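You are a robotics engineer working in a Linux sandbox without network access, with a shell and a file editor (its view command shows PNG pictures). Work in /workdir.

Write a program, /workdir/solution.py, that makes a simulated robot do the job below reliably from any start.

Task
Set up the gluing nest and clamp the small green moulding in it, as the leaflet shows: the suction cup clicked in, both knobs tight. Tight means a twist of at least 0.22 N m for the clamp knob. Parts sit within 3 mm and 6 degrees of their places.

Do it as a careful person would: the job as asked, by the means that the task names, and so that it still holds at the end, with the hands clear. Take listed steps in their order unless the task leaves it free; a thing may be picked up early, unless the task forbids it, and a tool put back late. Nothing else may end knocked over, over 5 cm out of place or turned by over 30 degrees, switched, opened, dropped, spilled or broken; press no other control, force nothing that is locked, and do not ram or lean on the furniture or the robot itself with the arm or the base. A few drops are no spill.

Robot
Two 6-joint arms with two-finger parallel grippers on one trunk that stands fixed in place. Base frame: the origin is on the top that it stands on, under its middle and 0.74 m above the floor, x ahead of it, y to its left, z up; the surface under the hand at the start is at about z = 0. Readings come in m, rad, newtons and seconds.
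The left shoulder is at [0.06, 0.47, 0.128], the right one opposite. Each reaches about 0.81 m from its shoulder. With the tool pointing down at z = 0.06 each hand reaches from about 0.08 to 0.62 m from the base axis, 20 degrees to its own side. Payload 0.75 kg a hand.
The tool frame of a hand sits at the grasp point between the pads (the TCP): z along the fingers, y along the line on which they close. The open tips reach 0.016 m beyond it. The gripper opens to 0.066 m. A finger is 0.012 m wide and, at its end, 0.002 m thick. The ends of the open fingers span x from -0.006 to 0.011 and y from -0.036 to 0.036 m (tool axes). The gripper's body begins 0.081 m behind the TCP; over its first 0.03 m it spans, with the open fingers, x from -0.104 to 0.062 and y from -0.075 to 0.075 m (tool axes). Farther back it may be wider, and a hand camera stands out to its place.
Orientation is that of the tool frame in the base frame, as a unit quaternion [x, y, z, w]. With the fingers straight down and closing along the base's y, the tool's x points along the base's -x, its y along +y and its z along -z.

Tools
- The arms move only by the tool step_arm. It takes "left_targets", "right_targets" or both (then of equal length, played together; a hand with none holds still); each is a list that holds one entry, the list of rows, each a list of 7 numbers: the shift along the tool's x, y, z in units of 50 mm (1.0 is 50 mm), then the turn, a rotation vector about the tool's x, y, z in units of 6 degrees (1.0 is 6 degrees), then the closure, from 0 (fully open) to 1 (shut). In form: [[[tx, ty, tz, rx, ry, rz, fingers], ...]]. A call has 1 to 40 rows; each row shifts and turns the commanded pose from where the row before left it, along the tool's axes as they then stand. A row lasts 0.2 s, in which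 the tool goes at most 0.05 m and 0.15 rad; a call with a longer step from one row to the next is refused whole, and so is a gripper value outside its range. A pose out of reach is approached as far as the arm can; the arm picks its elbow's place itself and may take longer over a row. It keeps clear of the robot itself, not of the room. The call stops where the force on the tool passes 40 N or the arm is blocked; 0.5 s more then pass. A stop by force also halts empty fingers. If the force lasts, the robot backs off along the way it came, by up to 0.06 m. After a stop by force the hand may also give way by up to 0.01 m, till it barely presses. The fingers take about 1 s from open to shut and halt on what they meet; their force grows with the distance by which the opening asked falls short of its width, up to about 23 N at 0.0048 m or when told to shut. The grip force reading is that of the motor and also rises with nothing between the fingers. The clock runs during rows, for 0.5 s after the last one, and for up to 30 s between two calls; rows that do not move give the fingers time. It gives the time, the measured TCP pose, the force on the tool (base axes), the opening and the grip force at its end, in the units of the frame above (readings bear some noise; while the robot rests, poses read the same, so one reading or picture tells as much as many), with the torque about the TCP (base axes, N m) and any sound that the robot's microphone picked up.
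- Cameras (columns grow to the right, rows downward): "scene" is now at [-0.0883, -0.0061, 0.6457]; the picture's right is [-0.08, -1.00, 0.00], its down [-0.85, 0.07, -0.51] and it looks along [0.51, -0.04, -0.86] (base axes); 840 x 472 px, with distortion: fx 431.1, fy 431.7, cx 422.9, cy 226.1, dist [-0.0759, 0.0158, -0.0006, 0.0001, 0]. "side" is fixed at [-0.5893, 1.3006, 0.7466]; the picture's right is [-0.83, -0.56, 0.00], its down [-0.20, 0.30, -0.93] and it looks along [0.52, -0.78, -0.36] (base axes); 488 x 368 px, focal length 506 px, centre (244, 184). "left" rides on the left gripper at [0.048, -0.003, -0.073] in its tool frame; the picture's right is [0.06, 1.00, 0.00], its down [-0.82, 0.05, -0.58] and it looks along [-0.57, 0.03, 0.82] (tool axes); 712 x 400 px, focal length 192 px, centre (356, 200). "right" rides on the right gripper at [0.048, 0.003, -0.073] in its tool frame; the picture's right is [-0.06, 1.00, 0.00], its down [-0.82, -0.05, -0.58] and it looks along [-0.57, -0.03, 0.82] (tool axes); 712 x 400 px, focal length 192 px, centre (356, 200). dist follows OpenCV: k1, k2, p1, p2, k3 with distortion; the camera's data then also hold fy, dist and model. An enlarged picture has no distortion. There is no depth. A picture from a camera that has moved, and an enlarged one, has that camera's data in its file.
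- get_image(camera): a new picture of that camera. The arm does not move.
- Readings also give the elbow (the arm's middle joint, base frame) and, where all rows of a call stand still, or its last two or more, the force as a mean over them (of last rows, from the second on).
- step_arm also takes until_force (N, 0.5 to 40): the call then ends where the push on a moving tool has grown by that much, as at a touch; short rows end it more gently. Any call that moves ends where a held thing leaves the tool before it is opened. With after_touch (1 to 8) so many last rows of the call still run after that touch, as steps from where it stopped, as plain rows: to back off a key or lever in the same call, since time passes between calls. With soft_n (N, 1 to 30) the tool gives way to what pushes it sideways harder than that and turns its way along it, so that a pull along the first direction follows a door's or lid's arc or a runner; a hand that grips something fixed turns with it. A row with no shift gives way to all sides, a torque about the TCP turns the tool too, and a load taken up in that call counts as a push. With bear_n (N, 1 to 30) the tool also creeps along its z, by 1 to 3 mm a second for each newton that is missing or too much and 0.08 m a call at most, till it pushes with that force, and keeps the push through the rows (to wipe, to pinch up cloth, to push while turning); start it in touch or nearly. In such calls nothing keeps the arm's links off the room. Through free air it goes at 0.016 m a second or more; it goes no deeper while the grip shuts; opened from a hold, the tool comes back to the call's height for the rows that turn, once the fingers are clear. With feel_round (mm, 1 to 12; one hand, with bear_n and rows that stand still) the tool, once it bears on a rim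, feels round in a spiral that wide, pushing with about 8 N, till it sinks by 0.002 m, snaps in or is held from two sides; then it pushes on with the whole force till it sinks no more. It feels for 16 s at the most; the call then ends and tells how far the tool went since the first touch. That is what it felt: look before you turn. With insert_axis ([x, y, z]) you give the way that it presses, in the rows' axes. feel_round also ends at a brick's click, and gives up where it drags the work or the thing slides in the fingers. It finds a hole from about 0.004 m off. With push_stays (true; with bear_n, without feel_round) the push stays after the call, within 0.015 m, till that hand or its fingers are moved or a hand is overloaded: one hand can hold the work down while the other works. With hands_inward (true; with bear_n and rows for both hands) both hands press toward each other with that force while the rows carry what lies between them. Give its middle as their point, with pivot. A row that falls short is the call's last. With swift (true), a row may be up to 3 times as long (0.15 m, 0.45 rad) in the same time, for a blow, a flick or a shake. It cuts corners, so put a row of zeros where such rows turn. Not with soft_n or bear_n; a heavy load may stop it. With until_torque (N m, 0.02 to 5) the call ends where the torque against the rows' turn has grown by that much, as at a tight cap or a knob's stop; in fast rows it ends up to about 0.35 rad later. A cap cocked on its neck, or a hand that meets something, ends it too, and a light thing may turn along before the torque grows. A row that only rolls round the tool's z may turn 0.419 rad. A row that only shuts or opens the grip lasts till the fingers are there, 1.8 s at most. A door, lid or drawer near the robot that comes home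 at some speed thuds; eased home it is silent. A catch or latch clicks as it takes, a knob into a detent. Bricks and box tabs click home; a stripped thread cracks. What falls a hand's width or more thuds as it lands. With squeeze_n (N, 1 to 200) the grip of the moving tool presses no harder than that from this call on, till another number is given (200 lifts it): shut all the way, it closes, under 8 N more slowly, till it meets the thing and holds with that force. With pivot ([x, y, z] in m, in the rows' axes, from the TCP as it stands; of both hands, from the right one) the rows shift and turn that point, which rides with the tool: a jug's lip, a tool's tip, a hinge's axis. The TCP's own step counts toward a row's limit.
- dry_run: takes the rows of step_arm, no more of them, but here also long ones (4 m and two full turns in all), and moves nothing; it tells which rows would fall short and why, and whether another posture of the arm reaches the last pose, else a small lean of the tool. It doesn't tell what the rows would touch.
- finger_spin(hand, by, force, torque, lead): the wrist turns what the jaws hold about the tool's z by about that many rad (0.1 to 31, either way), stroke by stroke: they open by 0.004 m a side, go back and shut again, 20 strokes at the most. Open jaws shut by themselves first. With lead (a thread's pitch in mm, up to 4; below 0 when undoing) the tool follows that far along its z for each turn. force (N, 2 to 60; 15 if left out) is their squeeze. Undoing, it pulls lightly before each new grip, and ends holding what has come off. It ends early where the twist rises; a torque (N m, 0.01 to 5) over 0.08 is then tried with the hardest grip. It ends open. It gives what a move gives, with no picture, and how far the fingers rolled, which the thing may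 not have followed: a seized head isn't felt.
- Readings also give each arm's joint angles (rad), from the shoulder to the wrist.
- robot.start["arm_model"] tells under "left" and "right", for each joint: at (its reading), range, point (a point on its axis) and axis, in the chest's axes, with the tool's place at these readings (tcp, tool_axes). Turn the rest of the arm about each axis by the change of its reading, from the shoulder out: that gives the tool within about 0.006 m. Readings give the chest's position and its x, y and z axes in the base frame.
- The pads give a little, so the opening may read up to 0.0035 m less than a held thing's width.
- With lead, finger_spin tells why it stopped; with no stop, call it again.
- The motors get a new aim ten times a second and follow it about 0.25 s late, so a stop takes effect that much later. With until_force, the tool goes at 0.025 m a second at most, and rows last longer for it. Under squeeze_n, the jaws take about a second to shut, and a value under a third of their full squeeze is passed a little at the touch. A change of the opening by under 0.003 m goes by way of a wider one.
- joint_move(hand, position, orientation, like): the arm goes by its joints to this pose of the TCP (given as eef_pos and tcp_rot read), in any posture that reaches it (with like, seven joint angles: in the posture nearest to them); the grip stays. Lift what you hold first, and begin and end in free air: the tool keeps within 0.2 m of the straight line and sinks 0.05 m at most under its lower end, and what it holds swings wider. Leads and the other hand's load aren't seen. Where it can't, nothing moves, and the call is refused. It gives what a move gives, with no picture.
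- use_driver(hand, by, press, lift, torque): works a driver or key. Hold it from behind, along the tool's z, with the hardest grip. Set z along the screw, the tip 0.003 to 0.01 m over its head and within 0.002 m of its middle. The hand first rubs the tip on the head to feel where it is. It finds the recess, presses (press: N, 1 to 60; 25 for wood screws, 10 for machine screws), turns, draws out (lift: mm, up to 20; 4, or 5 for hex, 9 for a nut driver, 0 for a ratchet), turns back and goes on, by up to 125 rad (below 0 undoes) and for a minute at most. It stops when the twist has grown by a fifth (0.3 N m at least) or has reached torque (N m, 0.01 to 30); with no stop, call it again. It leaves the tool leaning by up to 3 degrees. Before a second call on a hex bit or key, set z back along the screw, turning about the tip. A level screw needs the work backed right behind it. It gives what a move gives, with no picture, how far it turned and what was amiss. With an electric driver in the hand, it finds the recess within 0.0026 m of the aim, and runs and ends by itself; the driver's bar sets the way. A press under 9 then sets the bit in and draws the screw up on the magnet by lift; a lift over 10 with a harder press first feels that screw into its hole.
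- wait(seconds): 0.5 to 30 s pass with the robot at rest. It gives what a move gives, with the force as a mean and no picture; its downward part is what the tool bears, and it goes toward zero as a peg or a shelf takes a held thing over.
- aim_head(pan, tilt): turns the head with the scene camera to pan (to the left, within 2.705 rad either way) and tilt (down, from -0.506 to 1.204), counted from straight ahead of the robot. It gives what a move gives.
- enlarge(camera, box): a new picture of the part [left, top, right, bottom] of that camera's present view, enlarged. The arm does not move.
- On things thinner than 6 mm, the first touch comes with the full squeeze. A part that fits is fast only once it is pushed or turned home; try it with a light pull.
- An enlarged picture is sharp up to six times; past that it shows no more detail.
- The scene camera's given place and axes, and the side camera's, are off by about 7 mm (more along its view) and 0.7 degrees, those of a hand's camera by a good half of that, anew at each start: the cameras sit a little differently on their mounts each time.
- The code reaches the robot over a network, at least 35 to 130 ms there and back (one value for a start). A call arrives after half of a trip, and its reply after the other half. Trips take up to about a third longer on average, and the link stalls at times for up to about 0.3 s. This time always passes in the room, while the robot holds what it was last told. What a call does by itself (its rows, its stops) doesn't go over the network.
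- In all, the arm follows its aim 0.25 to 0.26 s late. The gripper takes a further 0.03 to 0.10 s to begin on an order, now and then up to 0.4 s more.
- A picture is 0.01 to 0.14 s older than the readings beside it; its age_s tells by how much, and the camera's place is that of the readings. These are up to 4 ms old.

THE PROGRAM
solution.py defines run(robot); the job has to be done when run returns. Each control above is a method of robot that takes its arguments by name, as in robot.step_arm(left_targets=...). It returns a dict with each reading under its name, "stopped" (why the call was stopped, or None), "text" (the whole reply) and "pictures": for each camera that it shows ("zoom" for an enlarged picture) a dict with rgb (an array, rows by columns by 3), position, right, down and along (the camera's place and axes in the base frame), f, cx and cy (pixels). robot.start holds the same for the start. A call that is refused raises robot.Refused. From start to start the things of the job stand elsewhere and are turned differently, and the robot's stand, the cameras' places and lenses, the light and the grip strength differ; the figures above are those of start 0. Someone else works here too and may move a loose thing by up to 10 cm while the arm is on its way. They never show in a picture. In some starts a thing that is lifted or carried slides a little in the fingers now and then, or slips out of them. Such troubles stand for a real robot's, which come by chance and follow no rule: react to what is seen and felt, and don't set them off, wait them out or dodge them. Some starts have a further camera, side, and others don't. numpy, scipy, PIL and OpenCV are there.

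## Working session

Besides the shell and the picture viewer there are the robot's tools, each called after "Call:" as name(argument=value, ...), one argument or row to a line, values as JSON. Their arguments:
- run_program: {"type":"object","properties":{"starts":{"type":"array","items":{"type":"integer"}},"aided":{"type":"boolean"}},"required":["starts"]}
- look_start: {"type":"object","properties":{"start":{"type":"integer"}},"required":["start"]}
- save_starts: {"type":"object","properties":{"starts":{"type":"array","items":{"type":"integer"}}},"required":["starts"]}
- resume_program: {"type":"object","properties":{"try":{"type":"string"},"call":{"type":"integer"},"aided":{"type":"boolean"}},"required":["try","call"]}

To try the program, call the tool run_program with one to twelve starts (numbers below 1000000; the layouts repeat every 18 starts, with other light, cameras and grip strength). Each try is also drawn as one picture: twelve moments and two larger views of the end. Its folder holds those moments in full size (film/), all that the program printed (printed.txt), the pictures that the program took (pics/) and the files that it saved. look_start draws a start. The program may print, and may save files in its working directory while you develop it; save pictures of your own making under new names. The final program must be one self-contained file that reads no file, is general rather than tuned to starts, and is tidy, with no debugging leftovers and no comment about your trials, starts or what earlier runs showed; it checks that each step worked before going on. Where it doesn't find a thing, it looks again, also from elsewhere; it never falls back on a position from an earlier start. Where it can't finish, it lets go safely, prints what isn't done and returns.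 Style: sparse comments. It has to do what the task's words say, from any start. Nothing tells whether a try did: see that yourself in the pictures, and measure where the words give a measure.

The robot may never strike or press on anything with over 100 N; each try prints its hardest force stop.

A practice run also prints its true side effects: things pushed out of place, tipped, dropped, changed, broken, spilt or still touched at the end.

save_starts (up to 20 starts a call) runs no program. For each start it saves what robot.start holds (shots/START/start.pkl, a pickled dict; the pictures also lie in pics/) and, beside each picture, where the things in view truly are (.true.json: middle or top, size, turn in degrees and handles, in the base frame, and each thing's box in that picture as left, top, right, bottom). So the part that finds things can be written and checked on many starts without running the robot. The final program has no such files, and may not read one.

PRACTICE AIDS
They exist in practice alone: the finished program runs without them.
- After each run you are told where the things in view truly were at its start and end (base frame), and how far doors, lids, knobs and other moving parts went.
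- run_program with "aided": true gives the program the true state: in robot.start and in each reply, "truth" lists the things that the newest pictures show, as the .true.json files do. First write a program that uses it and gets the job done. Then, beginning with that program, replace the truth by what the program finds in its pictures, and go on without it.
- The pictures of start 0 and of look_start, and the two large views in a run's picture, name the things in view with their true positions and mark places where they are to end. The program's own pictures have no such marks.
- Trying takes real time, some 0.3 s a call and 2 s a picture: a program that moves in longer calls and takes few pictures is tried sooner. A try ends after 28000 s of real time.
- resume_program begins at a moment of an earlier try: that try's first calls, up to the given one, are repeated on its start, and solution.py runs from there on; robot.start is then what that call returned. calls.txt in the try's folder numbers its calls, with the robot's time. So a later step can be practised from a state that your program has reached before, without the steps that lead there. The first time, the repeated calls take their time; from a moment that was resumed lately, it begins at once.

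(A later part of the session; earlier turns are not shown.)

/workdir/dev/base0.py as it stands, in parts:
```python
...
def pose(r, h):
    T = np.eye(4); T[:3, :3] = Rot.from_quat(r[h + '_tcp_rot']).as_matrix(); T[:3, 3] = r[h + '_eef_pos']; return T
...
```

```bash
cd /workdir; ls runs; head -76 runs/*_start0/printed.txt | cut -c1-170
```

```text
002_start1
003_start3
004_start0
004_start3
[ 1.1   0.8  -1.6  -0.8   0.57  0.23] [ 2.    0.8  -2.7   0.57  0.57  0.  ]
t 13.744751453399658
left [0, 0.1, 0.16] 0 [-1.8   3.    1.9  -0.34 -0.11  0.  ] [-2.3, 3.7, -2.6] [1.044, 0.223, 0.0, 1.435, 0.002, 1.48, 1.044] None
left [0, 0.05, 0.12] 0 [1.1  3.9  0.7  0.11 0.   0.11] [-2.6, 3.7, -1.2] [1.093, 0.401, 0.0, 1.306, 0.0, 1.438, 1.093] None
left [0, 0.05, 0.12] -1.0 [ 0.2   1.3   2.    0.05 -0.16  0.32] [-1.9, 3.9, -0.4] [1.096, 0.407, 0.0, 1.293, -0.002, 1.443, 0.101] None
left [0, 0.05, 0.12] 1.0 [ 0.1   0.4   2.2   0.05 -0.1  -0.32] [-1.2, 1.8, 0.7] [1.098, 0.407, 0.0, 1.29, -0.002, 1.443, 2.093] None
left [0, 0.05, 0.12] -2.0 [ 0.1   0.1   1.9  -0.03 -0.16 -0.06] [-1.2, 1.5, 0.6] [1.098, 0.408, 0.0, 1.288, -0.002, 1.443, -0.904] None
left [0.03, 0.0, 0.09] 0 [-1.4  -0.2   1.2   0.   -0.34 -0.46] [-3.6, 6.6, -1.7] [1.094, 0.653, 0.0, 0.981, -0.003, 1.504, 1.086] None
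left [-0.04, 0.03, 0.09] 0 [  2.8   -1.6  -10.9    1.38   0.23  -0.11] [1.7, -4.9, 0.8] [1.19, 0.469, 0.0, 1.335, -0.005, 1.361, 1.189] None
left 0 1 [  1.7   -1.5  -10.9    1.38   0.23  -0.11] [237.7  28.5  99.1] [2.0, -5.1, 1.0]
left 0 1 [  0.6   -1.5  -10.8    1.38   0.23  -0.11] [237.6  28.5  99.2] [2.1, -4.1, 0.1]
left 0 1 [ -0.4   -1.4  -10.7    1.38   0.23  -0.11] [237.6  28.6  99.3] [1.3, -4.1, -0.1]
left 0 1 [ -1.    -1.2  -10.6    1.38   0.23  -0.11] [238.   28.8  99.4] [0.6, -2.6, -0.6]
left 0 1 [ -1.3   -0.7  -10.4    1.38   0.23  -0.11] [238.7  29.3  99.6] [0.9, -5.4, 0.4]
left 0 1 [ -1.6   -0.4  -10.3    1.26   0.23  -0.11] [239.4  29.6  99.7] [1.6, -3.7, 0.6]
left 0 -1 [ -0.5   -0.4  -10.2    1.26   0.23  -0.11] [239.5  29.6  99.8] [0.9, -4.9, -0.1]
left 0 -1 [  0.5   -0.4  -10.1    1.26   0.11  -0.11] [239.5  29.6  99.9] [1.2, -4.9, 0.8]
left 0 -1 [  1.5   -0.3  -10.1    1.26   0.11  -0.11] [239.5  29.7  99.9] [2.7, -5.2, 0.4]
left 0 -1 [  2.    -0.3  -10.2    1.26   0.11  -0.11] [239.   29.7  99.8] [2.7, -4.8, 0.7]
left 0 -1 [  2.3   -0.5  -10.4    1.26   0.11  -0.11] [238.3  29.5  99.6] [2.1, -4.6, -0.6]
left 0 -1 [  2.3   -0.7  -10.7    1.26   0.11  -0.11] [237.3  29.3  99.3] [2.4, -5.3, 0.5]
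left 0 -1 [  1.5   -0.7  -11.3    1.26   0.11  -0.11] [235.5  29.3  98.7] [1.4, -4.9, 0.2]
left 0 -1 [  1.6   -1.1  -11.3    1.26   0.11  -0.23] [234.6  28.9  98.7] [1.1, -4.1, 0.7]
left 0 -1 [  1.6   -0.2  -11.1    1.38   0.11  -0.23] [233.6  29.8  98.9] [2.4, -6.1, 1.3]
left 0 -1 [  1.4   -0.7  -11.3    1.38   0.11  -0.23] [232.4  29.3  98.7] [2.0, -3.7, 0.1]
left 0 1 [  0.3   -0.6  -11.2    1.38   0.11  -0.23] [232.3  29.4  98.8] [1.6, -3.1, 0.2]
left 0 1 [ -0.6   -0.6  -11.1    1.38   0.11  -0.23] [232.4  29.4  98.9] [1.0, -3.0, -0.1]
left 0 1 [ -1.2   -0.4  -10.9    1.26   0.11  -0.23] [232.8  29.6  99.1] [0.6, -2.9, -0.5]
left 0 1 [ -0.8    0.4  -10.7    1.26   0.11  -0.11] [234.2  30.4  99.3] [-0.1, -1.9, -0.6]
left 1 1 [ -0.7   -0.6  -10.5    1.26   0.11  -0.11] [234.3  30.4  99.5] [1.3, -1.5, 0.3]
left 1 1 [ -0.    -1.5  -10.4    1.26   0.11  -0.11] [235.   30.5  99.6] [1.5, -3.5, -1.5]
left 1 1 [ -0.2   -1.6  -10.4    1.26   0.11  -0.11] [234.8  31.4  99.6] [1.8, -6.0, 0.4]
left 1 1 [ -0.4   -1.1  -10.7    1.38   0.11  -0.11] [234.6  32.9  99.3] [2.5, -5.3, 0.1]
left 1 1 [ -0.4   -1.3  -10.7    1.38   0.11  -0.11] [234.6  33.7  99.3] [1.9, -6.1, 0.6]
left 1 1 [ -0.5   -1.5  -10.9    1.38   0.11  -0.11] [234.5  34.5  99.1] [2.1, -5.6, 1.1]
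left 1 -1 [ -0.4   -0.4  -10.8    1.26   0.11  -0.11] [234.6  34.6  99.2] [1.2, -2.8, -1.6]
left 1 -1 [ -0.4    0.6  -10.5    1.26   0.11  -0.11] [234.6  34.6  99.5] [0.2, -0.5, -1.5]
left 1 -1 [ -0.4    1.2  -10.     1.26   0.11  -0.11] [234.6  34.2 100. ] [-0.5, 2.4, -1.9]
left 1 -1 [-0.3   2.   -9.6   1.26  0.11 -0.11] [234.7  34.  100.4] [0.4, 0.7, -1.2]
left 1 -1 [ 0.2   2.1  -8.    1.03  0.   -0.11] [235.2  33.1 102. ] [-1.5, 3.1, -1.9]
left 1 -1 [ 0.7   1.7  -5.5   0.69 -0.11 -0.11] [235.7  31.7 104.5] [-1.2, 3.2, -1.9]
left 1 -1 [ 0.9   1.4  -3.6   0.46 -0.23 -0.11] [235.9  30.4 106.4] [-1.0, 4.1, -2.0]
left 1 -1 [ 0.8   1.3  -2.1   0.46 -0.34 -0.11] [235.8  29.3 107.9] [-2.0, 3.5, -2.0]
left 1 -1 [ 0.8   2.1  -1.9   0.46 -0.34 -0.23] [235.8  29.1 108.1] [-1.4, 4.3, -1.7]
left 1 -1 [ 0.7   1.6   0.2   0.23 -0.46 -0.23] [235.7  27.6 110.2] [-0.7, 4.4, -0.7]
left 1 1 [ 0.7   0.4   0.3   0.23 -0.46 -0.23] [235.7  27.4 110.3] [-1.0, 2.2, -1.0]
left 1 1 [ 0.7  -0.6   0.3   0.11 -0.46 -0.23] [235.7  27.4 110.3] [0.0, 0.0, 0.0]
left 1 1 [ 0.6  -1.6   0.1   0.23 -0.46 -0.23] [235.6  27.4 110.1] [0.3, -1.7, 0.4]
left 1 1 [ 0.3  -1.7  -0.8   0.34 -0.23 -0.23] [235.3  28.3 109.2] [1.4, -2.9, 0.9]
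left 2 1 [ 0.3  -1.6  -2.    0.34 -0.23 -0.23] [235.3  28.4 109. ] [-0.1, -2.0, 0.0]
left 2 1 [ 0.3  -1.5  -3.1   0.34 -0.23 -0.23] [235.3  28.5 108.9] [0.6, -0.6, 0.4]
left 2 1 [ 0.2  -1.4  -4.1   0.34 -0.34 -0.23] [235.2  28.6 108.9] [1.6, -1.6, -0.7]
left 2 1 [ 0.2  -1.3  -5.1   0.34 -0.34 -0.23] [235.2  28.7 108.9] [0.9, -1.8, 0.0]
left 2 1 [ 0.2  -0.6  -6.1   0.57 -0.23 -0.23] [235.2  29.4 108.9] [-0.9, -0.1, -1.9]
left 2 1 [-0.   -0.3  -7.    0.69 -0.23 -0.23] [235.   29.7 109. ] [0.2, -0.7, -1.9]
left 2 -1 [-0.3   0.   -5.9   0.8  -0.11 -0.23] [234.7  30.  109.1] [-0.8, 1.7, -2.1]
left 2 -1 [-0.3  -0.1  -4.7   0.69 -0.23 -0.23] [234.7  29.9 109.3] [0.2, 0.7, -0.4]
left 2 -1 [-0.2  -0.2  -3.7   0.69 -0.23 -0.23] [234.8  29.8 109.3] [1.3, -2.8, 1.2]
left 2 -1 [-0.2  -0.6  -2.7   0.57 -0.23 -0.23] [234.8  29.4 109.3] [0.3, -3.0, 0.5]
left 2 -1 [-0.1  -0.9  -2.2   0.34 -0.34 -0.23] [234.9  29.1 108.8] [0.8, -2.0, 0.8]
left 2 -1 [ 0.2  -0.6  -1.6   0.34 -0.34 -0.23] [235.2  29.4 108.4] [0.3, -2.0, 1.3]
left 2 -1 [ 0.3  -0.9  -0.9   0.34 -0.34 -0.23] [235.3  29.1 108.1] [1.3, -2.7, 1.3]
left 2 -1 [ 0.2  -1.2  -0.7   0.23 -0.34 -0.23] [235.2  28.8 107.3] [0.9, -3.5, 0.4]
left 2 -1 [-0.2  -0.3  -1.4   0.34 -0.34 -0.23] [234.8  29.7 105.6] [1.9, -2.8, 1.1]
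left 2 -1 [-0.3  -0.2  -0.5   0.34 -0.34 -0.23] [234.7  29.8 105.5] [-0.4, -0.1, -0.8]
left 2 1 [-0.3  -0.2  -1.6   0.34 -0.34 -0.23] [234.7  29.8 105.4] [-0.6, 0.8, -0.1]
left 2 1 [-0.2  -0.2  -2.6   0.23 -0.34 -0.23] [234.8  29.8 105.4] [-0.7, 1.1, -1.1]
left 2 1 [-0.3  -0.1  -3.5   0.34 -0.34 -0.23] [234.7  29.9 105.5] [-0.4, 2.2, -0.5]
left 2 1 [-0.3   0.4  -4.2   0.46 -0.23 -0.23] [234.7  30.4 105.8] [-0.5, 2.6, -1.0]
[-0.2   0.2  -3.9   0.46 -0.34 -0.23]
[-0.1   0.1  -3.7   0.46 -0.34 -0.23]
[-0.1  -0.1  -3.7   0.46 -0.34 -0.23]
right [0, -0.1, 0.16] 0 [-0.8  -1.2   2.7   0.34 -0.57 -0.11] [-1.6, -4.2, -2.4] [1.045, 0.229, 0.0, 1.422, -0.003, 1.482, 1.047] None
right [0, -0.05, 0.12] 0 [-0.2  -3.8   1.7  -0.23 -0.23 -0.11] [-3.0, -3.8, -0.4] [1.096, 0.4, 0.0, 1.304, -0.003, 1.44, 1.098] None
right [0, -0.05, 0.12] 1.0 [ 0.5  -1.7   2.6   0.01 -0.26 -0.32] [0.1, -1.1, 1.0] [1.096, 0.403, 0.0, 1.297, -0.003, 1.44, 0.101] None
right [0, -0.05, 0.12] -1.0 [ 0.6  -1.5   2.4  -0.02 -0.51  0.17] [-0.8, -3.4, 0.1] [1.098, 0.403, 0.0, 1.295, -0.007, 1.438, 2.094] None
```

```bash
cd /workdir; ls runs/004_start0/pics | grep png | tr '\n' ' '; python3 -c "
import cv2, numpy as np, glob
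fs=sorted(glob.glob('runs/004_start0/pics/*zoom*.png'))
ims=[cv2.imread(f) for f in fs]
print([i.shape for i in ims[:7]])
m=np.vstack([np.hstack(ims[1:3]),np.hstack(ims[3:5])])
cv2.imwrite('pics/a.png',m)
fs=sorted(glob.glob('runs/004_start0/pics/*_left.png'))
l=[cv2.imread(f) for f in fs]
m=np.vstack([np.hstack([l[2],ims[6]]),np.hstack([l[6],ims[10]])])
cv2.imwrite('pics/b.png',m)
"; cat runs/004_start0/pics/006_zoom.json; echo;  cat runs/004_start0/pics/01[0-3]*.json
```

```text
000_left.png 000_right.png 000_scene.png 000_side.png 005_scene.png 006_zoom.png 007_zoom.png 008_zoom.png 009_zoom.png 010_zoom.png 012_left.png 013_zoom.png 015_left.png 016_zoom.png 019_left.png 020_zoom.png 022_left.png 023_zoom.png 026_left.png 027_zoom.png 029_left.png 030_zoom.png 033_left.png 034_zoom.png 111_right.png 112_zoom.png 114_right.png 115_zoom.png 118_right.png 119_zoom.png 121_right.png 122_zoom.png 125_right.png 126_zoom.png 128_right.png 129_zoom.png 131_right.png 132_zoom.png [(475, 840, 3), (475, 840, 3), (475, 840, 3), (475, 840, 3), (475, 840, 3), (400, 712, 3), (400, 712, 3)]
{"position": [-0.0894, -0.0, 0.6443], "right": [0.0002, -1.0, 0.0], "down": [-0.8675, -0.0002, -0.4975], "along": [0.4975, 0.0001, -0.8675], "f": 1635.4, "cx": 423.3, "cy": 252.8, "age_s": 0.021}
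{"position": [-0.0894, -0.0, 0.6443], "right": [0.0002, -1.0, 0.0], "down": [-0.8675, -0.0002, -0.4975], "along": [0.4975, 0.0001, -0.8675], "f": 2943.1, "cx": -404.2, "cy": 772.8, "age_s": 0.018}{"position": [0.226, 0.1014, 0.2549], "right": [-0.0604, 0.9982, -0.0034], "down": [0.8146, 0.0513, 0.5778], "along": [0.5769, 0.0321, -0.8163], "f": 191.9, "cx": 356.0, "cy": 200.0, "age_s": 0.043}{"position": [0.226, 0.1014, 0.2549], "right": [-0.0604, 0.9982, -0.0035], "down": [0.8146, 0.0513, 0.5778], "along": [0.5769, 0.0321, -0.8163], "f": 383.8, "cx": 356.0, "cy": 400.0, "age_s": 0.026}
```

View /workdir/pics/a.png

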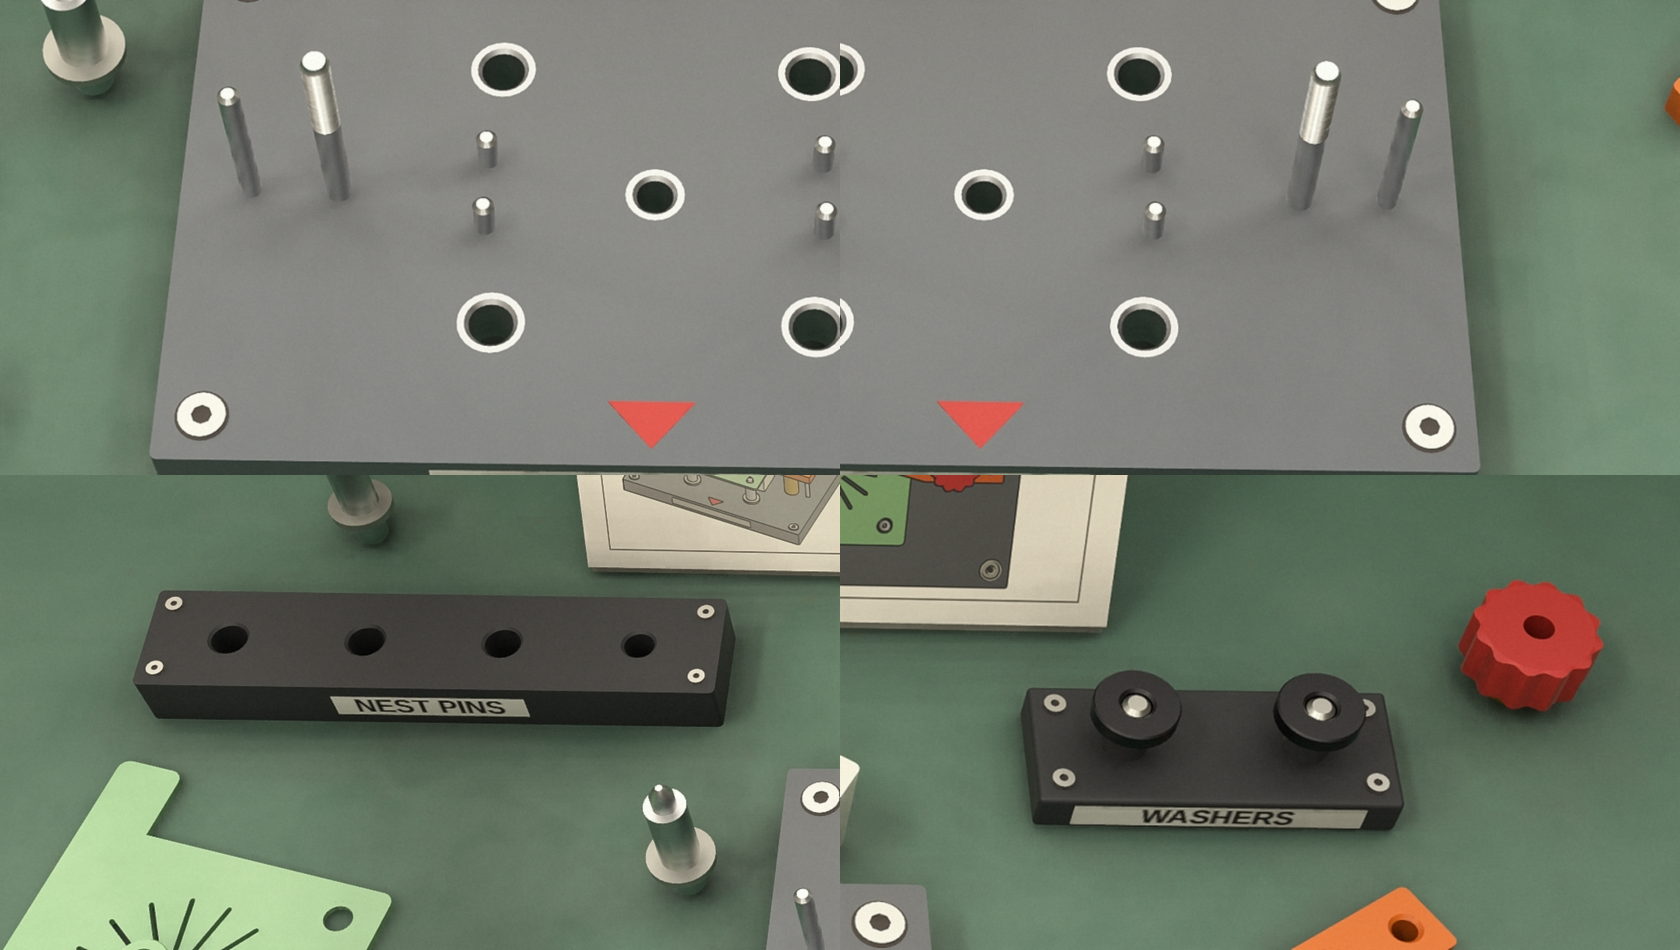

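View /workdir/pics/b.png

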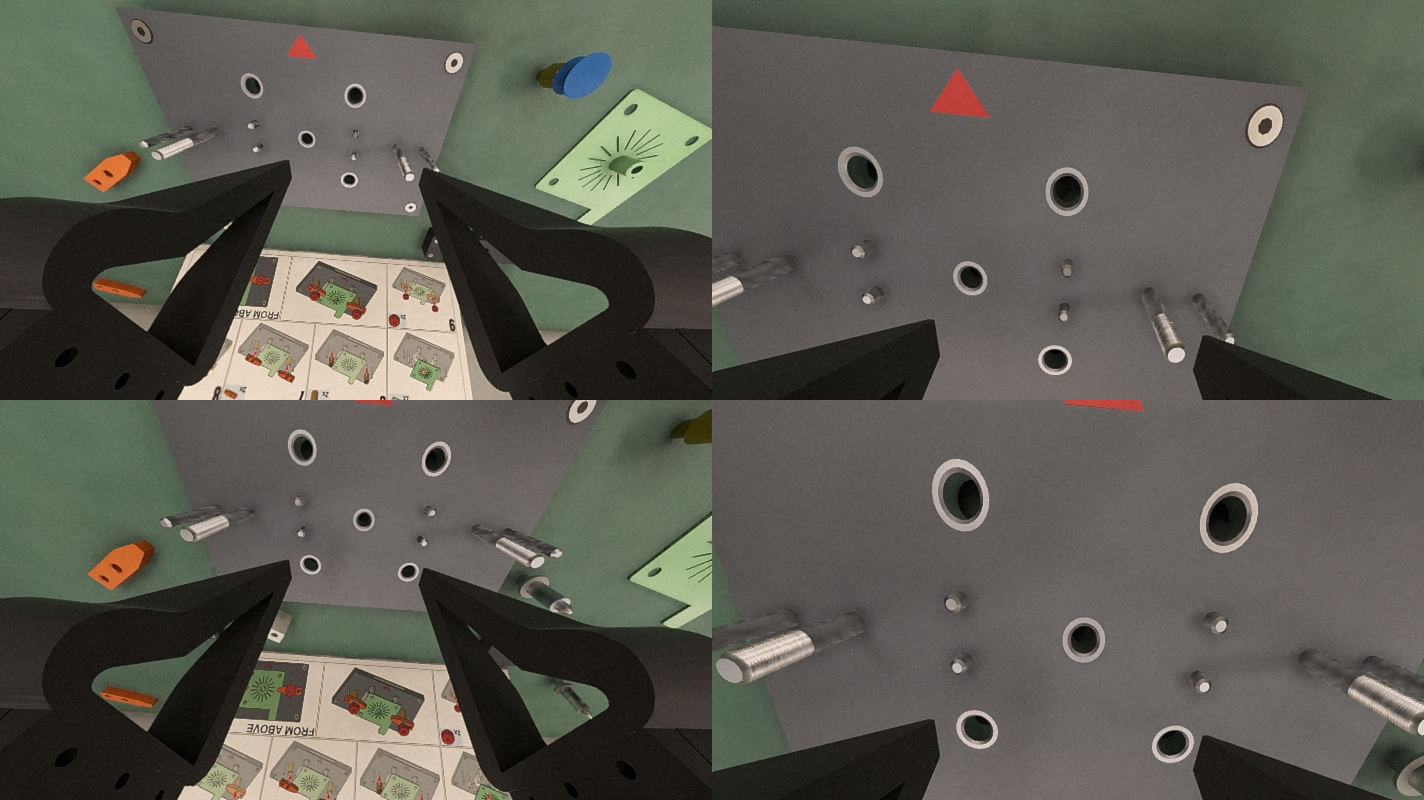

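```bash
cd /workdir; cat > dev/util.py <<'E'
import numpy as np, cv2, json, glob, pickle, os
from scipy.spatial.transform import Rotation as Rot
np.set_printoptions(precision=4, suppress=True, linewidth=170)
def load(f):
    f = f[:-4] if f.endswith('.png') else f
    p = json.load(open(f + '.json'))
    for k in ('position', 'right', 'down', 'along', 'dist'):
        if k in p: p[k] = np.array(p[k], float)
    p['rgb'] = cv2.imread(f + '.png')[:, :, ::-1].copy()
    return p
def back(p, u, v, z):
    d = p['along'] + p['right'] * (u - p['cx']) / p['f'] + p['down'] * (v - p['cy']) / p['f']
    return p['position'] + d * (z - p['position'][2]) / d[2]
def sheet(ims, cols, name, w=None, scale=1.0):
    H = max(i.shape[0] for i in ims); W = max(i.shape[1] for i in ims)
    rows = (len(ims) + cols - 1) // cols
    m = np.zeros((rows * H, cols * W, 3), np.uint8)
    for k, i in enumerate(ims):
        if i.ndim == 2: i = np.dstack([i] * 3)
        m[k // cols * H:k // cols * H + i.shape[0], k % cols * W:k % cols * W + i.shape[1]] = i
    if w: scale = w / m.shape[1]
    if scale != 1: m = cv2.resize(m, None, fx=scale, fy=scale, interpolation=cv2.INTER_AREA)
    cv2.imwrite(name, m[:, :, ::-1])
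E
cat > dev/a1.py <<'E'
from util import *
a = load('../runs/004_start0/pics/007_zoom'); b = load('../runs/004_start0/pics/008_zoom')
z = 0.016
for n, p, u, v in [('centre', a, 655, 195), ('RL', a, 503, 69), ('FL', a, 490, 322), ('RR', b, 299, 74), ('FR', b, 304, 327), ('scrFL', a, 201, 414), ('scrFR', b, 589, 427), ('studL', a, 339, 194), ('guideL', a, 251, 191), ('studR', b, 461, 203), ('guideR', b, 548, 204), ('dowel', a, 488, 163), ('dowel', a, 485, 229), ('cornFL', a, 150, 458), ('cornFR', b, 640, 470), ('tri', a, 608, 402), ('tri', a, 696, 403), ('tri', a, 651, 448), ('ring l', a, 457, 322), ('ring r', a, 525, 322), ('cring l', a, 625, 195), ('cring r', a, 685, 195)]:
    print(n, (back(p, u, v, z) - back(a, 655, 195, z)) * 1000)
print(back(a, 655, 195, z))
d = pickle.load(open('../shots/0/start.pkl', 'rb'))
m = d['arm_model']['left']
P = np.array(m['point']); print(np.linalg.norm(P[3] - P[1]), np.linalg.norm(P[5] - P[3]), np.linalg.norm(np.array(m['tcp']) - P[5]))
r = np.hypot(*(P[3] - P[1])[:2]); print('upper angle from vertical', np.arctan2(r, P[3][2]), m['at'])
f = P[5] - P[3]; print('fore elev', np.arctan2(f[2], np.hypot(*f[:2])), 'azim', np.arctan2(f[1], f[0]))
m = d['arm_model']['right']
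P = np.array(m['point']); print(np.linalg.norm(P[3] - P[1]), np.linalg.norm(P[5] - P[3]), np.linalg.norm(np.array(m['tcp']) - P[5]))
r = np.hypot(*(P[3] - P[1])[:2]); print('upper angle from vertical', np.arctan2(r, P[3][2]), m['at'])
f = P[5] - P[3]; print('fore elev', np.arctan2(f[2], np.hypot(*f[:2])), 'azim', np.arctan2(f[1], f[0]))
for s in range(0, 18, 3):
    d = pickle.load(open(f'../shots/{s}/start.pkl', 'rb'))
    print(s, d['chest position'], d['arm_model']['left']['point'][1], d['pictures']['scene']['position'], d['pictures']['scene']['f'], d['pictures']['scene']['rgb'].shape, d['pictures']['left']['f'], d['pictures']['left']['rgb'].shape, d['pictures']['right']['f'], list(d['pictures']['left']))
E
cd dev; python3 a1.py
```

```text
centre [0. 0. 0.]
RL [43.6344 45.042   0.    ]
FL [-41.5444  45.765    0.    ]
RR [ 41.8717 -45.5056   0.    ]
FR [-43.1139 -44.7446   0.    ]
scrFL [-70.224  123.6132   0.    ]
scrFR [ -74.1337 -121.5141   -0.    ]
studL [ 0.3184 90.5751  0.    ]
guideL [  1.3239 115.8817  -0.    ]
studR [ -2.6688 -90.716    0.    ]
guideR [  -2.999 -115.577    0.   ]
dowel [10.8362 48.256   0.    ]
dowel [-11.3622  48.2895   0.    ]
cornFL [-83.5363 136.1751   0.    ]
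cornFR [ -87.0687 -134.2176    0.    ]
tri [-66.5278  12.5549   0.    ]
tri [-66.8299 -11.5301   0.    ]
tri [-80.5063   0.7098   0.    ]
ring l [-41.5462  54.9566   0.    ]
ring r [-41.5424  36.0163   0.    ]
cring l [-0.0017  8.5968  0.    ]
cring r [ 0.0017 -8.5968  0.    ]
[0.2979 0.0066 0.016 ]
0.3058423450080123 0.3000018166611662 0.19972135589365503
upper angle from vertical 0.3547365291080141 [0.87755, 0.15882, 0.0, 1.22522, -0.00052, 1.77256, 0.87476]
fore elev 0.18708837833046357 azim -0.8774045878783594
0.3058624037046724 0.30008388827126325 0.19971301910491462
upper angle from vertical 0.4663572954403955 [0.89605, 0.27053, 0.0, 1.07669, 0.00017, 1.80572, 0.89396]
fore elev 0.2234597791509206 azim 0.8960553845713439
0 [0.0001, -0.0001, 0.1282] [0.06, 0.47, 0.0] [-0.0883 -0.0061  0.6457] 431.1 (472, 840, 3) 191.9 (400, 712, 3) 191.9 ['position', 'right', 'down', 'along', 'f', 'cx', 'cy', 'age_s', 'rgb']
3 [0.0001, 0.0001, 0.128] [0.06, 0.47, 0.0] [-0.0844 -0.0121  0.6506] 414.9 (472, 840, 3) 191.9 (400, 712, 3) 191.9 ['position', 'right', 'down', 'along', 'f', 'cx', 'cy', 'age_s', 'rgb']
6 [0.0, -0.0001, 0.1281] [0.06, 0.47, 0.0] [-0.0921 -0.0054  0.642 ] 389.8 (472, 840, 3) 191.9 (400, 712, 3) 191.9 ['position', 'right', 'down', 'along', 'f', 'cx', 'cy', 'age_s', 'rgb']
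9 [-0.0, 0.0001, 0.1281] [0.06, 0.47, 0.0] [-0.097  -0.0121  0.6386] 364.7 (472, 840, 3) 191.9 (400, 712, 3) 191.9 ['position', 'right', 'down', 'along', 'f', 'cx', 'cy', 'age_s', 'rgb']
12 [-0.0001, -0.0, 0.128] [0.06, 0.47, 0.0] [-0.0902 -0.0173  0.6456] 435.9 (472, 840, 3) 191.9 (400, 712, 3) 191.9 ['position', 'right', 'down', 'along', 'f', 'cx', 'cy', 'age_s', 'rgb']
15 [-0.0001, -0.0002, 0.128] [0.06, 0.47, 0.0] [-0.0921 -0.0125  0.6428] 374.8 (472, 840, 3) 191.9 (400, 712, 3) 191.9 ['position', 'right', 'down', 'along', 'f', 'cx', 'cy', 'age_s', 'rgb']
```

```bash
cd /workdir/dev; cat > kin0.py <<'E'
import numpy as np
from scipy.spatial.transform import Rotation as Rot
L1, L2, L3, A1 = 0.30585, 0.30, 0.1997, 0.1959
SH = dict(left=np.array([0.06, 0.47, 0.128]), right=np.array([0.06, -0.47, 0.128]))
def Rz(a): c, s = np.cos(a), np.sin(a); return np.array([[c, -s, 0], [s, c, 0], [0, 0, 1]])
def Ry(a): c, s = np.cos(a), np.sin(a); return np.array([[c, 0, s], [0, 1, 0], [-s, 0, c]])
def fk(h, q):
    B = Rz(q[0]); e = SH[h] + B @ Ry(q[1] + A1)[:, 2] * L1; F = B @ Ry(q[1] + q[2]); w = e + F[:, 2] * L2
    T = np.eye(4); T[:3, :3] = F @ Rz(q[3]) @ Ry(q[4]) @ Rz(q[5]); T[:3, 3] = w + T[:3, 2] * L3
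    return T
def ik(h, T):
    w = T[:3, 3] - T[:3, 2] * L3 - SH[h]
    q0 = np.arctan2(w[1], w[0]); r = np.hypot(w[0], w[1]); d = np.linalg.norm(w)
    el = np.arccos(np.clip((d * d - L1 * L1 - L2 * L2) / (2 * L1 * L2), -1, 1))
    up = np.arctan2(r, w[2]) - np.arctan2(L2 * np.sin(el), L1 + L2 * np.cos(el))
    q1 = up - A1; q2 = el + A1
    M = (Rz(q0) @ Ry(q1 + q2)).T @ T[:3, :3]
    return np.array([q0, q1, q2, np.arctan2(M[1, 2], M[0, 2]), np.arccos(M[2, 2]), np.arctan2(M[2, 1], -M[2, 0])])
def joints(r, h):
    q = np.array(r[h + '_joint angles'])[[0, 1, 3, 4, 5, 6]]
    return q * ([-1, 1, 1, -1, 1, -1] if h == 'left' else 1)
E
cat > a2.py <<'E'
from util import *; from kin0 import *; from base0 import pose
L = pickle.load(open('../runs/004_start0/log.pkl', 'rb'))
for h in ('left', 'right'):
    prev = None
    for e in L:
        if e['name'] != 'step_arm' or h + '_targets' not in e['kw']: continue
        q = joints(e['r'], h); P = pose(e['r'], h); qi = ik(h, P); qc = ik(h, e['cmd'][h])
        if prev is not None and (h == 'left' or e['n'] < 135):
            print(h[0], e['n'], 'dcmd', np.round((qc - prev[0]) * 1000, 0).astype(int), 'dq', np.round((qi - prev[1]) * 1000, 1), 'err', np.round((qc - qi) * 1000, 1), np.round((q - qi) * 1000).astype(int) if e['n'] < 35 else '')
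        prev = qc, qi
E
python3 a2.py | sed 's/  */ /g'
```

```text
l 10 dcmd [-961 628 -471 0 -157 -961] dq [-969.4 599. -447.3 11.3 -164.9 -968.4] err [ -0.5 16.9 -17.8 1.3 7. -0.6] [ 0 0 1 -1 2 0]
l 13 dcmd [ -53 171 -125 0 -47 -53] dq [ -48.3 178.6 -129.4 2.2 -41.2 -50.5] err [ -5.5 9.8 -13.2 -0.9 1.6 -3.4] [-1 0 1 -1 1 1]
l 16 dcmd [ 0 0 0 0 0 1000] dq [ -5. 4.6 -11.6 1.9 4.7 991.1] err [-0.5 5.2 -1.5 -2.8 -3.2 5.5] [ 1 1 0 -1 1 2]
l 19 dcmd [ 0 0 0 0 0 -2000] dq [ -0.7 3.1 -5.5 -0.8 3. -1989.4] err [ 0.3 2.1 4. -2. -6.2 -5.1] [ 0 -2 2 0 -2 0]
l 22 dcmd [ 0 0 0 0 0 3000] dq [ -0.4 -0.2 1.4 0.2 -3. 2995.1] err [ 0.6 2.4 2.6 -2.2 -3.2 -0.2] [ 0 -1 -1 0 1 2]
l 25 dcmd [ 7 247 -315 0 68 -1993] dq [ 3.5 244.6 -307.9 3.1 62.3 -1989.6] err [ 4.5 5.1 -5. -5.3 2.7 -3.1] [ 1 0 0 -2 0 1]
l 28 dcmd [-102 -222 377 0 -155 -102] dq [ -95.4 -183. 353.7 0. -144.1 -102.3] err [ -2. -34.2 18.4 -5.3 -7.9 -2.9] [ 0 -1 0 0 1 0]
l 31 dcmd [ 2 1 -2 0 1 2] dq [-0.1 -0.5 0.7 -0. -0.3 -0.1] err [ 0. -32.5 15.5 -5.3 -6.8 -0.8] [ 0 -1 -1 0 1 1]
l 32 dcmd [ 2 1 -2 0 1 2] dq [-0.2 -0.2 0. -0. 0.2 -0.2] err [ 2.2 -31. 13.4 -5.3 -6.2 1.4] [ 1 -1 1 0 0 1]
l 33 dcmd [ 2 1 -2 0 1 2] dq [ 0.1 -0.4 0.3 0. 0.1 0.1] err [ 4.1 -29.2 11. -5.3 -5.5 3.3] [ 0 -1 1 0 0 1]
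l 34 dcmd [ 2 1 -2 0 1 2] dq [ 0.9 -0.2 0. 0. 0.2 0.9] err [ 5.1 -27.7 8.8 -5.4 -4.9 4.3] [ 0 -1 1 0 0 0]
l 35 dcmd [ 2 1 -2 0 1 2] dq [ 1.7 -0.9 0.8 0. 0.1 1.7] err [ 5.3 -25.5 5.9 -5.4 -4.2 4.5] 
l 36 dcmd [ 2 1 -2 0 1 2] dq [ 1.9 -1.4 2. -0.7 -2.4 2.1] err [ 5.4 -22.7 1.8 -4.7 -0.9 4.4] 
l 37 dcmd [-2 -1 2 0 -1 -2] dq [ 0.2 0. -0.4 0. 0.4 0.2] err [ 3.2 -24.1 4.4 -4.7 -2.1 2.3] 
l 38 dcmd [-2 -1 2 0 -1 -2] dq [-0.8 -0.6 0.7 1.9 -0.8 -1.2] err [ 2. -24.8 5.8 -6.6 -2.1 1.5] 
l 39 dcmd [-2 -1 2 0 -1 -2] dq [ 0.1 -0.3 0.5 0. -0.2 0.1] err [ 0. -25.8 7.4 -6.6 -2.8 -0.5] 
l 40 dcmd [-2 -1 2 0 -1 -2] dq [-1. -0.6 1.3 -0. -0.7 -1. ] err [ -1. -26.6 8.3 -6.5 -2.9 -1.5] 
l 41 dcmd [-2 -1 2 0 -1 -2] dq [-1.5 -0.1 0.8 -0. -0.7 -1.5] err [ -1.4 -27.8 9.5 -6.5 -2.9 -2. ] 
l 42 dcmd [-2 -1 2 0 -1 -2] dq [-2.1 -0.4 1.7 -0. -1.3 -2.1] err [ -1.3 -28.7 9.9 -6.5 -2.5 -1.8] 
l 43 dcmd [-2 -1 2 0 -1 -2] dq [-3.5 -1.8 5. -0.1 -3.2 -3.5] err [ 0.2 -28.1 7. -6.4 -0. -0.3] 
l 44 dcmd [-2 -1 2 0 -1 -2] dq [-2.1 0.1 -0.2 -0. 0.1 -0.1] err [ 0.3 -29.6 9.3 -6.4 -0.9 -2.2] 
l 45 dcmd [-2 -1 2 0 -1 -2] dq [-1.6 -3. 4.4 0.7 0.6 -1.7] err [ -0.1 -27.8 7. -7.1 -2.3 -2.5] 
l 46 dcmd [-2 -1 2 0 -1 -2] dq [-2.7 0.3 0.2 -0.1 -0.5 -2.7] err [ 0.7 -29.3 8.8 -7. -2.6 -1.7] 
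l 47 dcmd [ 2 1 -2 0 1 2] dq [-0.1 -0.5 0.5 -0. 0. -0.1] err [ 2.8 -27.5 6.2 -7. -1.8 0.4] 
l 48 dcmd [ 2 1 -2 0 1 2] dq [ 0.2 0. -0.4 0. 0.4 0.2] err [ 4.5 -26.3 4.6 -7. -1.4 2.1] 
l 49 dcmd [ 2 1 -2 0 1 2] dq [ 1.2 -1.6 1.9 -0.7 -2.2 1.4] err [ 5.3 -23.4 0.6 -6.3 1.6 2.7] 
l 50 dcmd [ 2 1 -2 0 1 2] dq [ 3.4 -1. 0.9 0.1 0. 1.3] err [ 3.9 -21.1 -2.4 -6.4 2.3 3.3] 
l 51 dcmd [ 1 -3 5 0 -2 1] dq [ 0.2 -0. -0.6 0. 0.7 0.2] err [ 4.5 -24.3 3.4 -6.4 -0.3 3.9] 
l 52 dcmd [ 1 -3 5 0 -2 1] dq [ 1.4 0.5 -1.1 0. 0.6 1.4] err [ 3.8 -28. 9.8 -6.4 -2.9 3.3] 
l 53 dcmd [ 1 -3 5 0 -2 1] dq [ 0.3 -3.2 5.2 0. -2. 0.3] err [ 4.3 -28.1 9.8 -6.4 -2.9 3.8] 
l 54 dcmd [ 1 -3 5 0 -2 1] dq [ 0.5 -3.5 6.8 0.8 -1.4 0.3] err [ 4.6 -27.8 8.1 -7.2 -3.4 4.3] 
l 55 dcmd [ 1 -3 5 0 -2 1] dq [ 0.6 -2.6 4.2 0. -1.6 0.6] err [ 4.8 -28.4 9.1 -7.2 -3.7 4.5] 
l 56 dcmd [ 1 -3 5 0 -2 1] dq [ 0.4 -2.5 4.8 0. -2.3 0.4] err [ 5.2 -29.1 9.4 -7.2 -3.4 4.9] 
l 57 dcmd [-1 3 -5 0 2 -1] dq [ 0.6 -1.6 2.2 -0.7 -2.5 0.8] err [ 3.8 -24.4 2.2 -6.5 1. 3.3] 
l 58 dcmd [-1 3 -5 0 2 -1] dq [ 0. -0.3 -0.6 -0. 0.9 0. ] err [ 3. -20.9 -2.4 -6.5 2.1 2.5] 
l 59 dcmd [-1 3 -5 0 2 -1] dq [-0.3 0.8 -3.1 -0. 2.2 -0.3] err [ 2.5 -18.5 -4.4 -6.5 1.8 2. ] 
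l 60 dcmd [-1 3 -5 0 2 -1] dq [ 0. 0.4 -2.1 -0. 1.6 0.1] err [ 1.7 -15.7 -7.6 -6.5 2.1 1.2] 
l 61 dcmd [-1 3 -5 0 2 -1] dq [ 0.1 -0.9 -4. 0.4 0.5 0. ] err [ 0.8 -11.6 -8.7 -6.8 3.6 0.4] 
l 62 dcmd [-1 3 -5 0 2 -1] dq [ 0. -1.3 -6.5 -0.4 1.5 0.2] err [-0. -7. -7.5 -6.5 4.1 -0.6] 
l 63 dcmd [-1 3 -5 0 2 -1] dq [-0.8 -0.2 -6.2 0.4 2. -0.8] err [-0. -3.6 -6.5 -6.8 4.1 -0.5] 
l 64 dcmd [-1 3 -5 0 2 -1] dq [-1.8 1.7 -7.9 1.9 5.5 -2.2] err [ 1. -2.1 -3.8 -8.7 0.7 0.9] 
l 65 dcmd [-1 3 -5 0 2 -1] dq [-0.2 0.5 -1.5 0. 1. 1.9] err [ 0.4 0.7 -7.6 -8.7 1.7 -1.7] 
l 66 dcmd [-1 3 -5 0 2 -1] dq [-1.5 0. -7.2 0.4 2.7 -1.6] err [ 1.1 3.9 -5.7 -9.1 1. -0.9] 
l 67 dcmd [ 1 -3 5 0 -2 1] dq [-0.2 0.6 -1.3 -0. 0.7 -0.1] err [ 2.1 0.1 0.9 -9.1 -1.7 -0. ] 
l 68 dcmd [ 1 -3 5 0 -2 1] dq [ 0.3 -1.3 2.1 -0.7 -2.7 0.5] err [ 2.5 -1.9 4. -8.4 -1.1 0.3] 
l 69 dcmd [ 1 -3 5 0 -2 1] dq [-0.5 1.3 -1.5 0.7 2. -0.7] err [ 3.8 -6.5 10.8 -9.1 -5.1 1.7] 
l 70 dcmd [ 1 -3 5 0 -2 1] dq [ 1.4 -0.3 3.6 -3. 0.1 2. ] err [ 3.2 -9.4 12.5 -6.1 -7.2 0.5] 
l 71 dcmd [ 0 -1 -2 0 3 0] dq [ 0.1 -0.2 1. 0. -0.8 0.1] err [ 3.2 -10. 9.3 -6.1 -3.5 0.4] 
l 72 dcmd [ 0 -1 -2 0 3 0] dq [ 0.1 -0.2 0.7 0. -0.5 0.1] err [ 3.1 -10.5 6.4 -6.1 -0. 0.4] 
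l 73 dcmd [ 0 -1 -2 0 3 0] dq [-0.9 -1. 1.6 1.9 -1.3 -1.3] err [ 4. -10.3 2.6 -8. 4.3 1.7] 
l 74 dcmd [ 0 -1 -2 0 3 0] dq [ 0.1 -0.3 0.5 0. -0.2 0.1] err [ 3.9 -10.7 -0.1 -8. 7.4 1.6] 
l 75 dcmd [ 0 -1 -2 0 3 0] dq [ 0.7 0.8 -1.3 -0.4 5. 0.8] err [ 3.2 -12.3 -1. -7.6 5.4 0.8] 
l 76 dcmd [ 0 -1 -2 0 3 0] dq [-0.5 -0. -0.3 0.7 2.2 -0.6] err [ 3.7 -13. -2.9 -8.3 6.2 1.4] 
l 77 dcmd [ 0 1 2 0 -3 0] dq [ 0.1 0.4 -0.9 -1.2 3.2 0.4] err [ 3.5 -12.6 0.3 -7.2 0.1 1. ] 
l 78 dcmd [ 0 1 2 0 -3 0] dq [-0.5 -1.6 2. 1.1 -2.9 -0.8] err [ 4.1 -10.3 0.5 -8.3 0. 1.8] 
l 79 dcmd [ 0 1 2 0 -3 0] dq [ 0.1 0.5 -0.7 0. 0.3 0.1] err [ 4. -10. 3.5 -8.3 -3.2 1.7] 
l 80 dcmd [ 0 1 2 0 -3 0] dq [ 0. -0. -0. -0.7 -1.8 0.2] err [ 4. -9.2 5.7 -7.6 -4.3 1.6] 
l 81 dcmd [ 0 1 2 0 -3 0] dq [-0.2 -1.6 4.3 0.4 -7.2 -0.3] err [ 4.2 -6.8 3.5 -8. -0.1 1.9] 
l 82 dcmd [ 0 1 2 0 -3 0] dq [ 0.8 -0.3 1.8 0. -1.5 0.8] err [ 3.4 -5.8 3.9 -8. -1.5 1.1] 
l 83 dcmd [ 0 1 2 0 -3 0] dq [-0. 1.3 -1.1 0. -0.2 -0. ] err [ 3.4 -6.3 7.2 -8. -4.2 1.1] 
l 84 dcmd [ 0 1 2 0 -3 0] dq [-0.1 0.2 2.4 -0.7 -4.5 0. ] err [ 3.5 -5.7 6.9 -7.2 -2.7 1.1] 
l 85 dcmd [ 0 1 2 0 -3 0] dq [-0.4 -0.8 7.1 0.8 -4.4 -0.6] err [ 3.9 -4.2 2. -8. -1.2 1.7] 
l 86 dcmd [ 0 1 2 0 -3 0] dq [-0.1 -0.4 0.9 0. -0.6 -0.1] err [ 4. -3. 3.1 -8. -3.5 1.8] 
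l 87 dcmd [ 0 -1 -2 0 3 0] dq [ 0. 0.1 0.2 0. -0.3 -0. ] err [ 4. -3.9 0.8 -8. -0.3 1.8] 
l 88 dcmd [ 0 -1 -2 0 3 0] dq [ 0.5 -1.2 1.9 -0.7 -2.6 0.7] err [ 3.5 -3.5 -3.2 -7.2 5.2 1.2] 
l 89 dcmd [ 0 -1 -2 0 3 0] dq [-0.4 0.8 -1.6 0.7 2.7 -0.6] err [ 4. -5.1 -3.8 -8. 5.5 1.8] 
l 90 dcmd [ 0 -1 -2 0 3 0] dq [ 0.9 -0.1 -0.9 -1.2 3.6 1.1] err [ 3.1 -5.8 -5. -6.8 4.8 0.6] 
l 94 dcmd [1109 -824 534 0 290 1109] dq [1110.9 -823. 542. -18.1 290.2 1113.8] err [ 1.3 -6.9 -13.3 11.3 5. -4.1] 
r 95 dcmd [ 961 628 -471 0 -157 961] dq [ 970.4 602.6 -460.4 -16.5 -161.6 972.2] err [-2.9 12.8 -9.3 5.7 6.7 -5.4] 
r 98 dcmd [ 53 171 -125 0 -47 53] dq [ 49.4 172.1 -120.5 0.3 -39.7 49.6] err [ 1. 12.2 -13.5 5.4 -0.4 -1.7] 
r 101 dcmd [ 0 0 0 0 0 -1000] dq [ 0.1 4.7 -10.4 1.5 1.8 -996.5] err [ 0.9 7.5 -3.1 3.9 -2.2 -5.2] 
r 104 dcmd [ 0 0 0 0 0 2000] dq [ 1.8 -0.3 1.1 -4.2 -2.5 1993.8] err [-0.9 7.8 -4.3 8.2 0.3 1. ] 
r 107 dcmd [ 0 0 0 0 0 -3000] dq [ -0.9 1.5 -3.3 3.8 2.1 -2996.8] err [ 0.1 6.3 -0.9 4.4 -1.8 -2.2] 
r 110 dcmd [ -7 247 -315 0 68 1993] dq [ -4.2 245.6 -312.2 -1.8 64.7 1988. ] err [-3.2 8. -4.2 6.2 1.6 2.5] 
r 113 dcmd [ 102 -222 377 0 -155 102] dq [ 97.6 -183.4 371.4 -2.2 -151.4 103.1] err [ 1.3 -30.9 1.5 8.4 -1.7 1.3] 
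r 116 dcmd [-2 1 -2 0 1 -2] dq [-0.1 -1.6 1.9 0.8 -2.2 -0.3] err [ -0.6 -28. -2.5 7.6 1.2 -0.4] 
r 117 dcmd [-2 1 -2 0 1 -2] dq [ 0.8 -0.8 0.2 -1.9 -0.2 1.2] err [ -3.3 -26. -4.9 9.5 2.2 -3.5] 
r 118 dcmd [-2 1 -2 0 1 -2] dq [-0. 0.4 -2.1 0. 1.6 -0.1] err [ -5.2 -25.1 -4.9 9.5 1.4 -5.4] 
r 119 dcmd [-2 1 -2 0 1 -2] dq [-2.5 -0.4 -0.1 0.7 -1.4 -2.7] err [ -4.7 -23.4 -6.9 8.8 3.6 -4.7] 
r 120 dcmd [-2 1 -2 0 1 -2] dq [-0. 0.4 -2.1 0. 1.6 -0.1] err [ -6.6 -22.5 -7. 8.8 2.8 -6.6] 
r 121 dcmd [-2 1 -2 0 1 -2] dq [-3.1 -1.2 0.6 0.7 -1.3 -3.3] err [ -5.4 -19.9 -9.8 8.1 4.9 -5.2] 
r 122 dcmd [ 2 -1 2 0 -1 2] dq [ 0.9 -1.1 -1.9 -1.1 0.5 1.1] err [ -4.3 -20.1 -5.7 9.2 3.6 -4.4] 
r 123 dcmd [ 2 -1 2 0 -1 2] dq [-0.1 0.2 -1.4 -0. 1.2 -0.1] err [ -2.2 -21.6 -2.2 9.2 1.6 -2.3] 
r 124 dcmd [ 2 -1 2 0 -1 2] dq [-0.2 -1.1 1.2 0.8 -1.9 -0.4] err [ -0. -21.8 -1.2 8.5 2.6 0. ] 
r 125 dcmd [ 2 -1 2 0 -1 2] dq [ 0.4 0.4 -1. 0. 0.6 0.3] err [ 1.6 -23.5 1.9 8.5 1.2 1.7] 
r 126 dcmd [ 2 -1 2 0 -1 2] dq [ 2.6 -0.7 0.8 0.1 -0.1 2.5] err [ 1. -24.2 3.3 8.4 0.5 1.1] 
r 127 dcmd [ 2 -1 2 0 -1 2] dq [ 1.8 -1. 1. -1.9 -0.7 2.2] err [ 1.1 -24.4 4.4 10.3 0.4 0.8] 
r 128 dcmd [ 2 -1 2 0 -1 2] dq [ 3.2 0.3 0.2 0.1 -0.5 3.2] err [ -0.1 -26. 6.3 10.2 0. -0.4] 
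r 129 dcmd [ 2 -1 2 0 -1 2] dq [ 1.4 -1.5 6.3 0.4 -0.3 1.4] err [ 0.4 -25.8 2.1 9.8 -0.4 0.2] 
r 130 dcmd [ 2 -1 2 0 -1 2] dq [ 0.8 -0.5 0.8 0. -0.3 0.8] err [ 1.6 -26.6 3.3 9.8 -0.9 1.3] 
r 131 dcmd [ 2 -1 2 0 -1 2] dq [2.8 0.5 2.6 0.5 1.3 2.7] err [ 0.7 -28.4 2.7 9.3 -3. 0.6] 
r 132 dcmd [-2 1 -2 0 1 -2] dq [ 0.1 -0.5 0.5 0. 0. 0.1] err [ -1.4 -26.6 0.1 9.3 -2.2 -1.5] 
r 133 dcmd [-2 1 -2 0 1 -2] dq [-0.2 -1.2 1. 0.7 -1.6 -0.4] err [ -3.1 -24.1 -2.9 8.5 0.2 -3.1] 
r 134 dcmd [-2 1 -2 0 1 -2] dq [ 0.6 -0.6 0.2 -1.9 -0.4 1. ] err [ -5.7 -22.3 -5.2 10.4 1.3 -6.1] 
```

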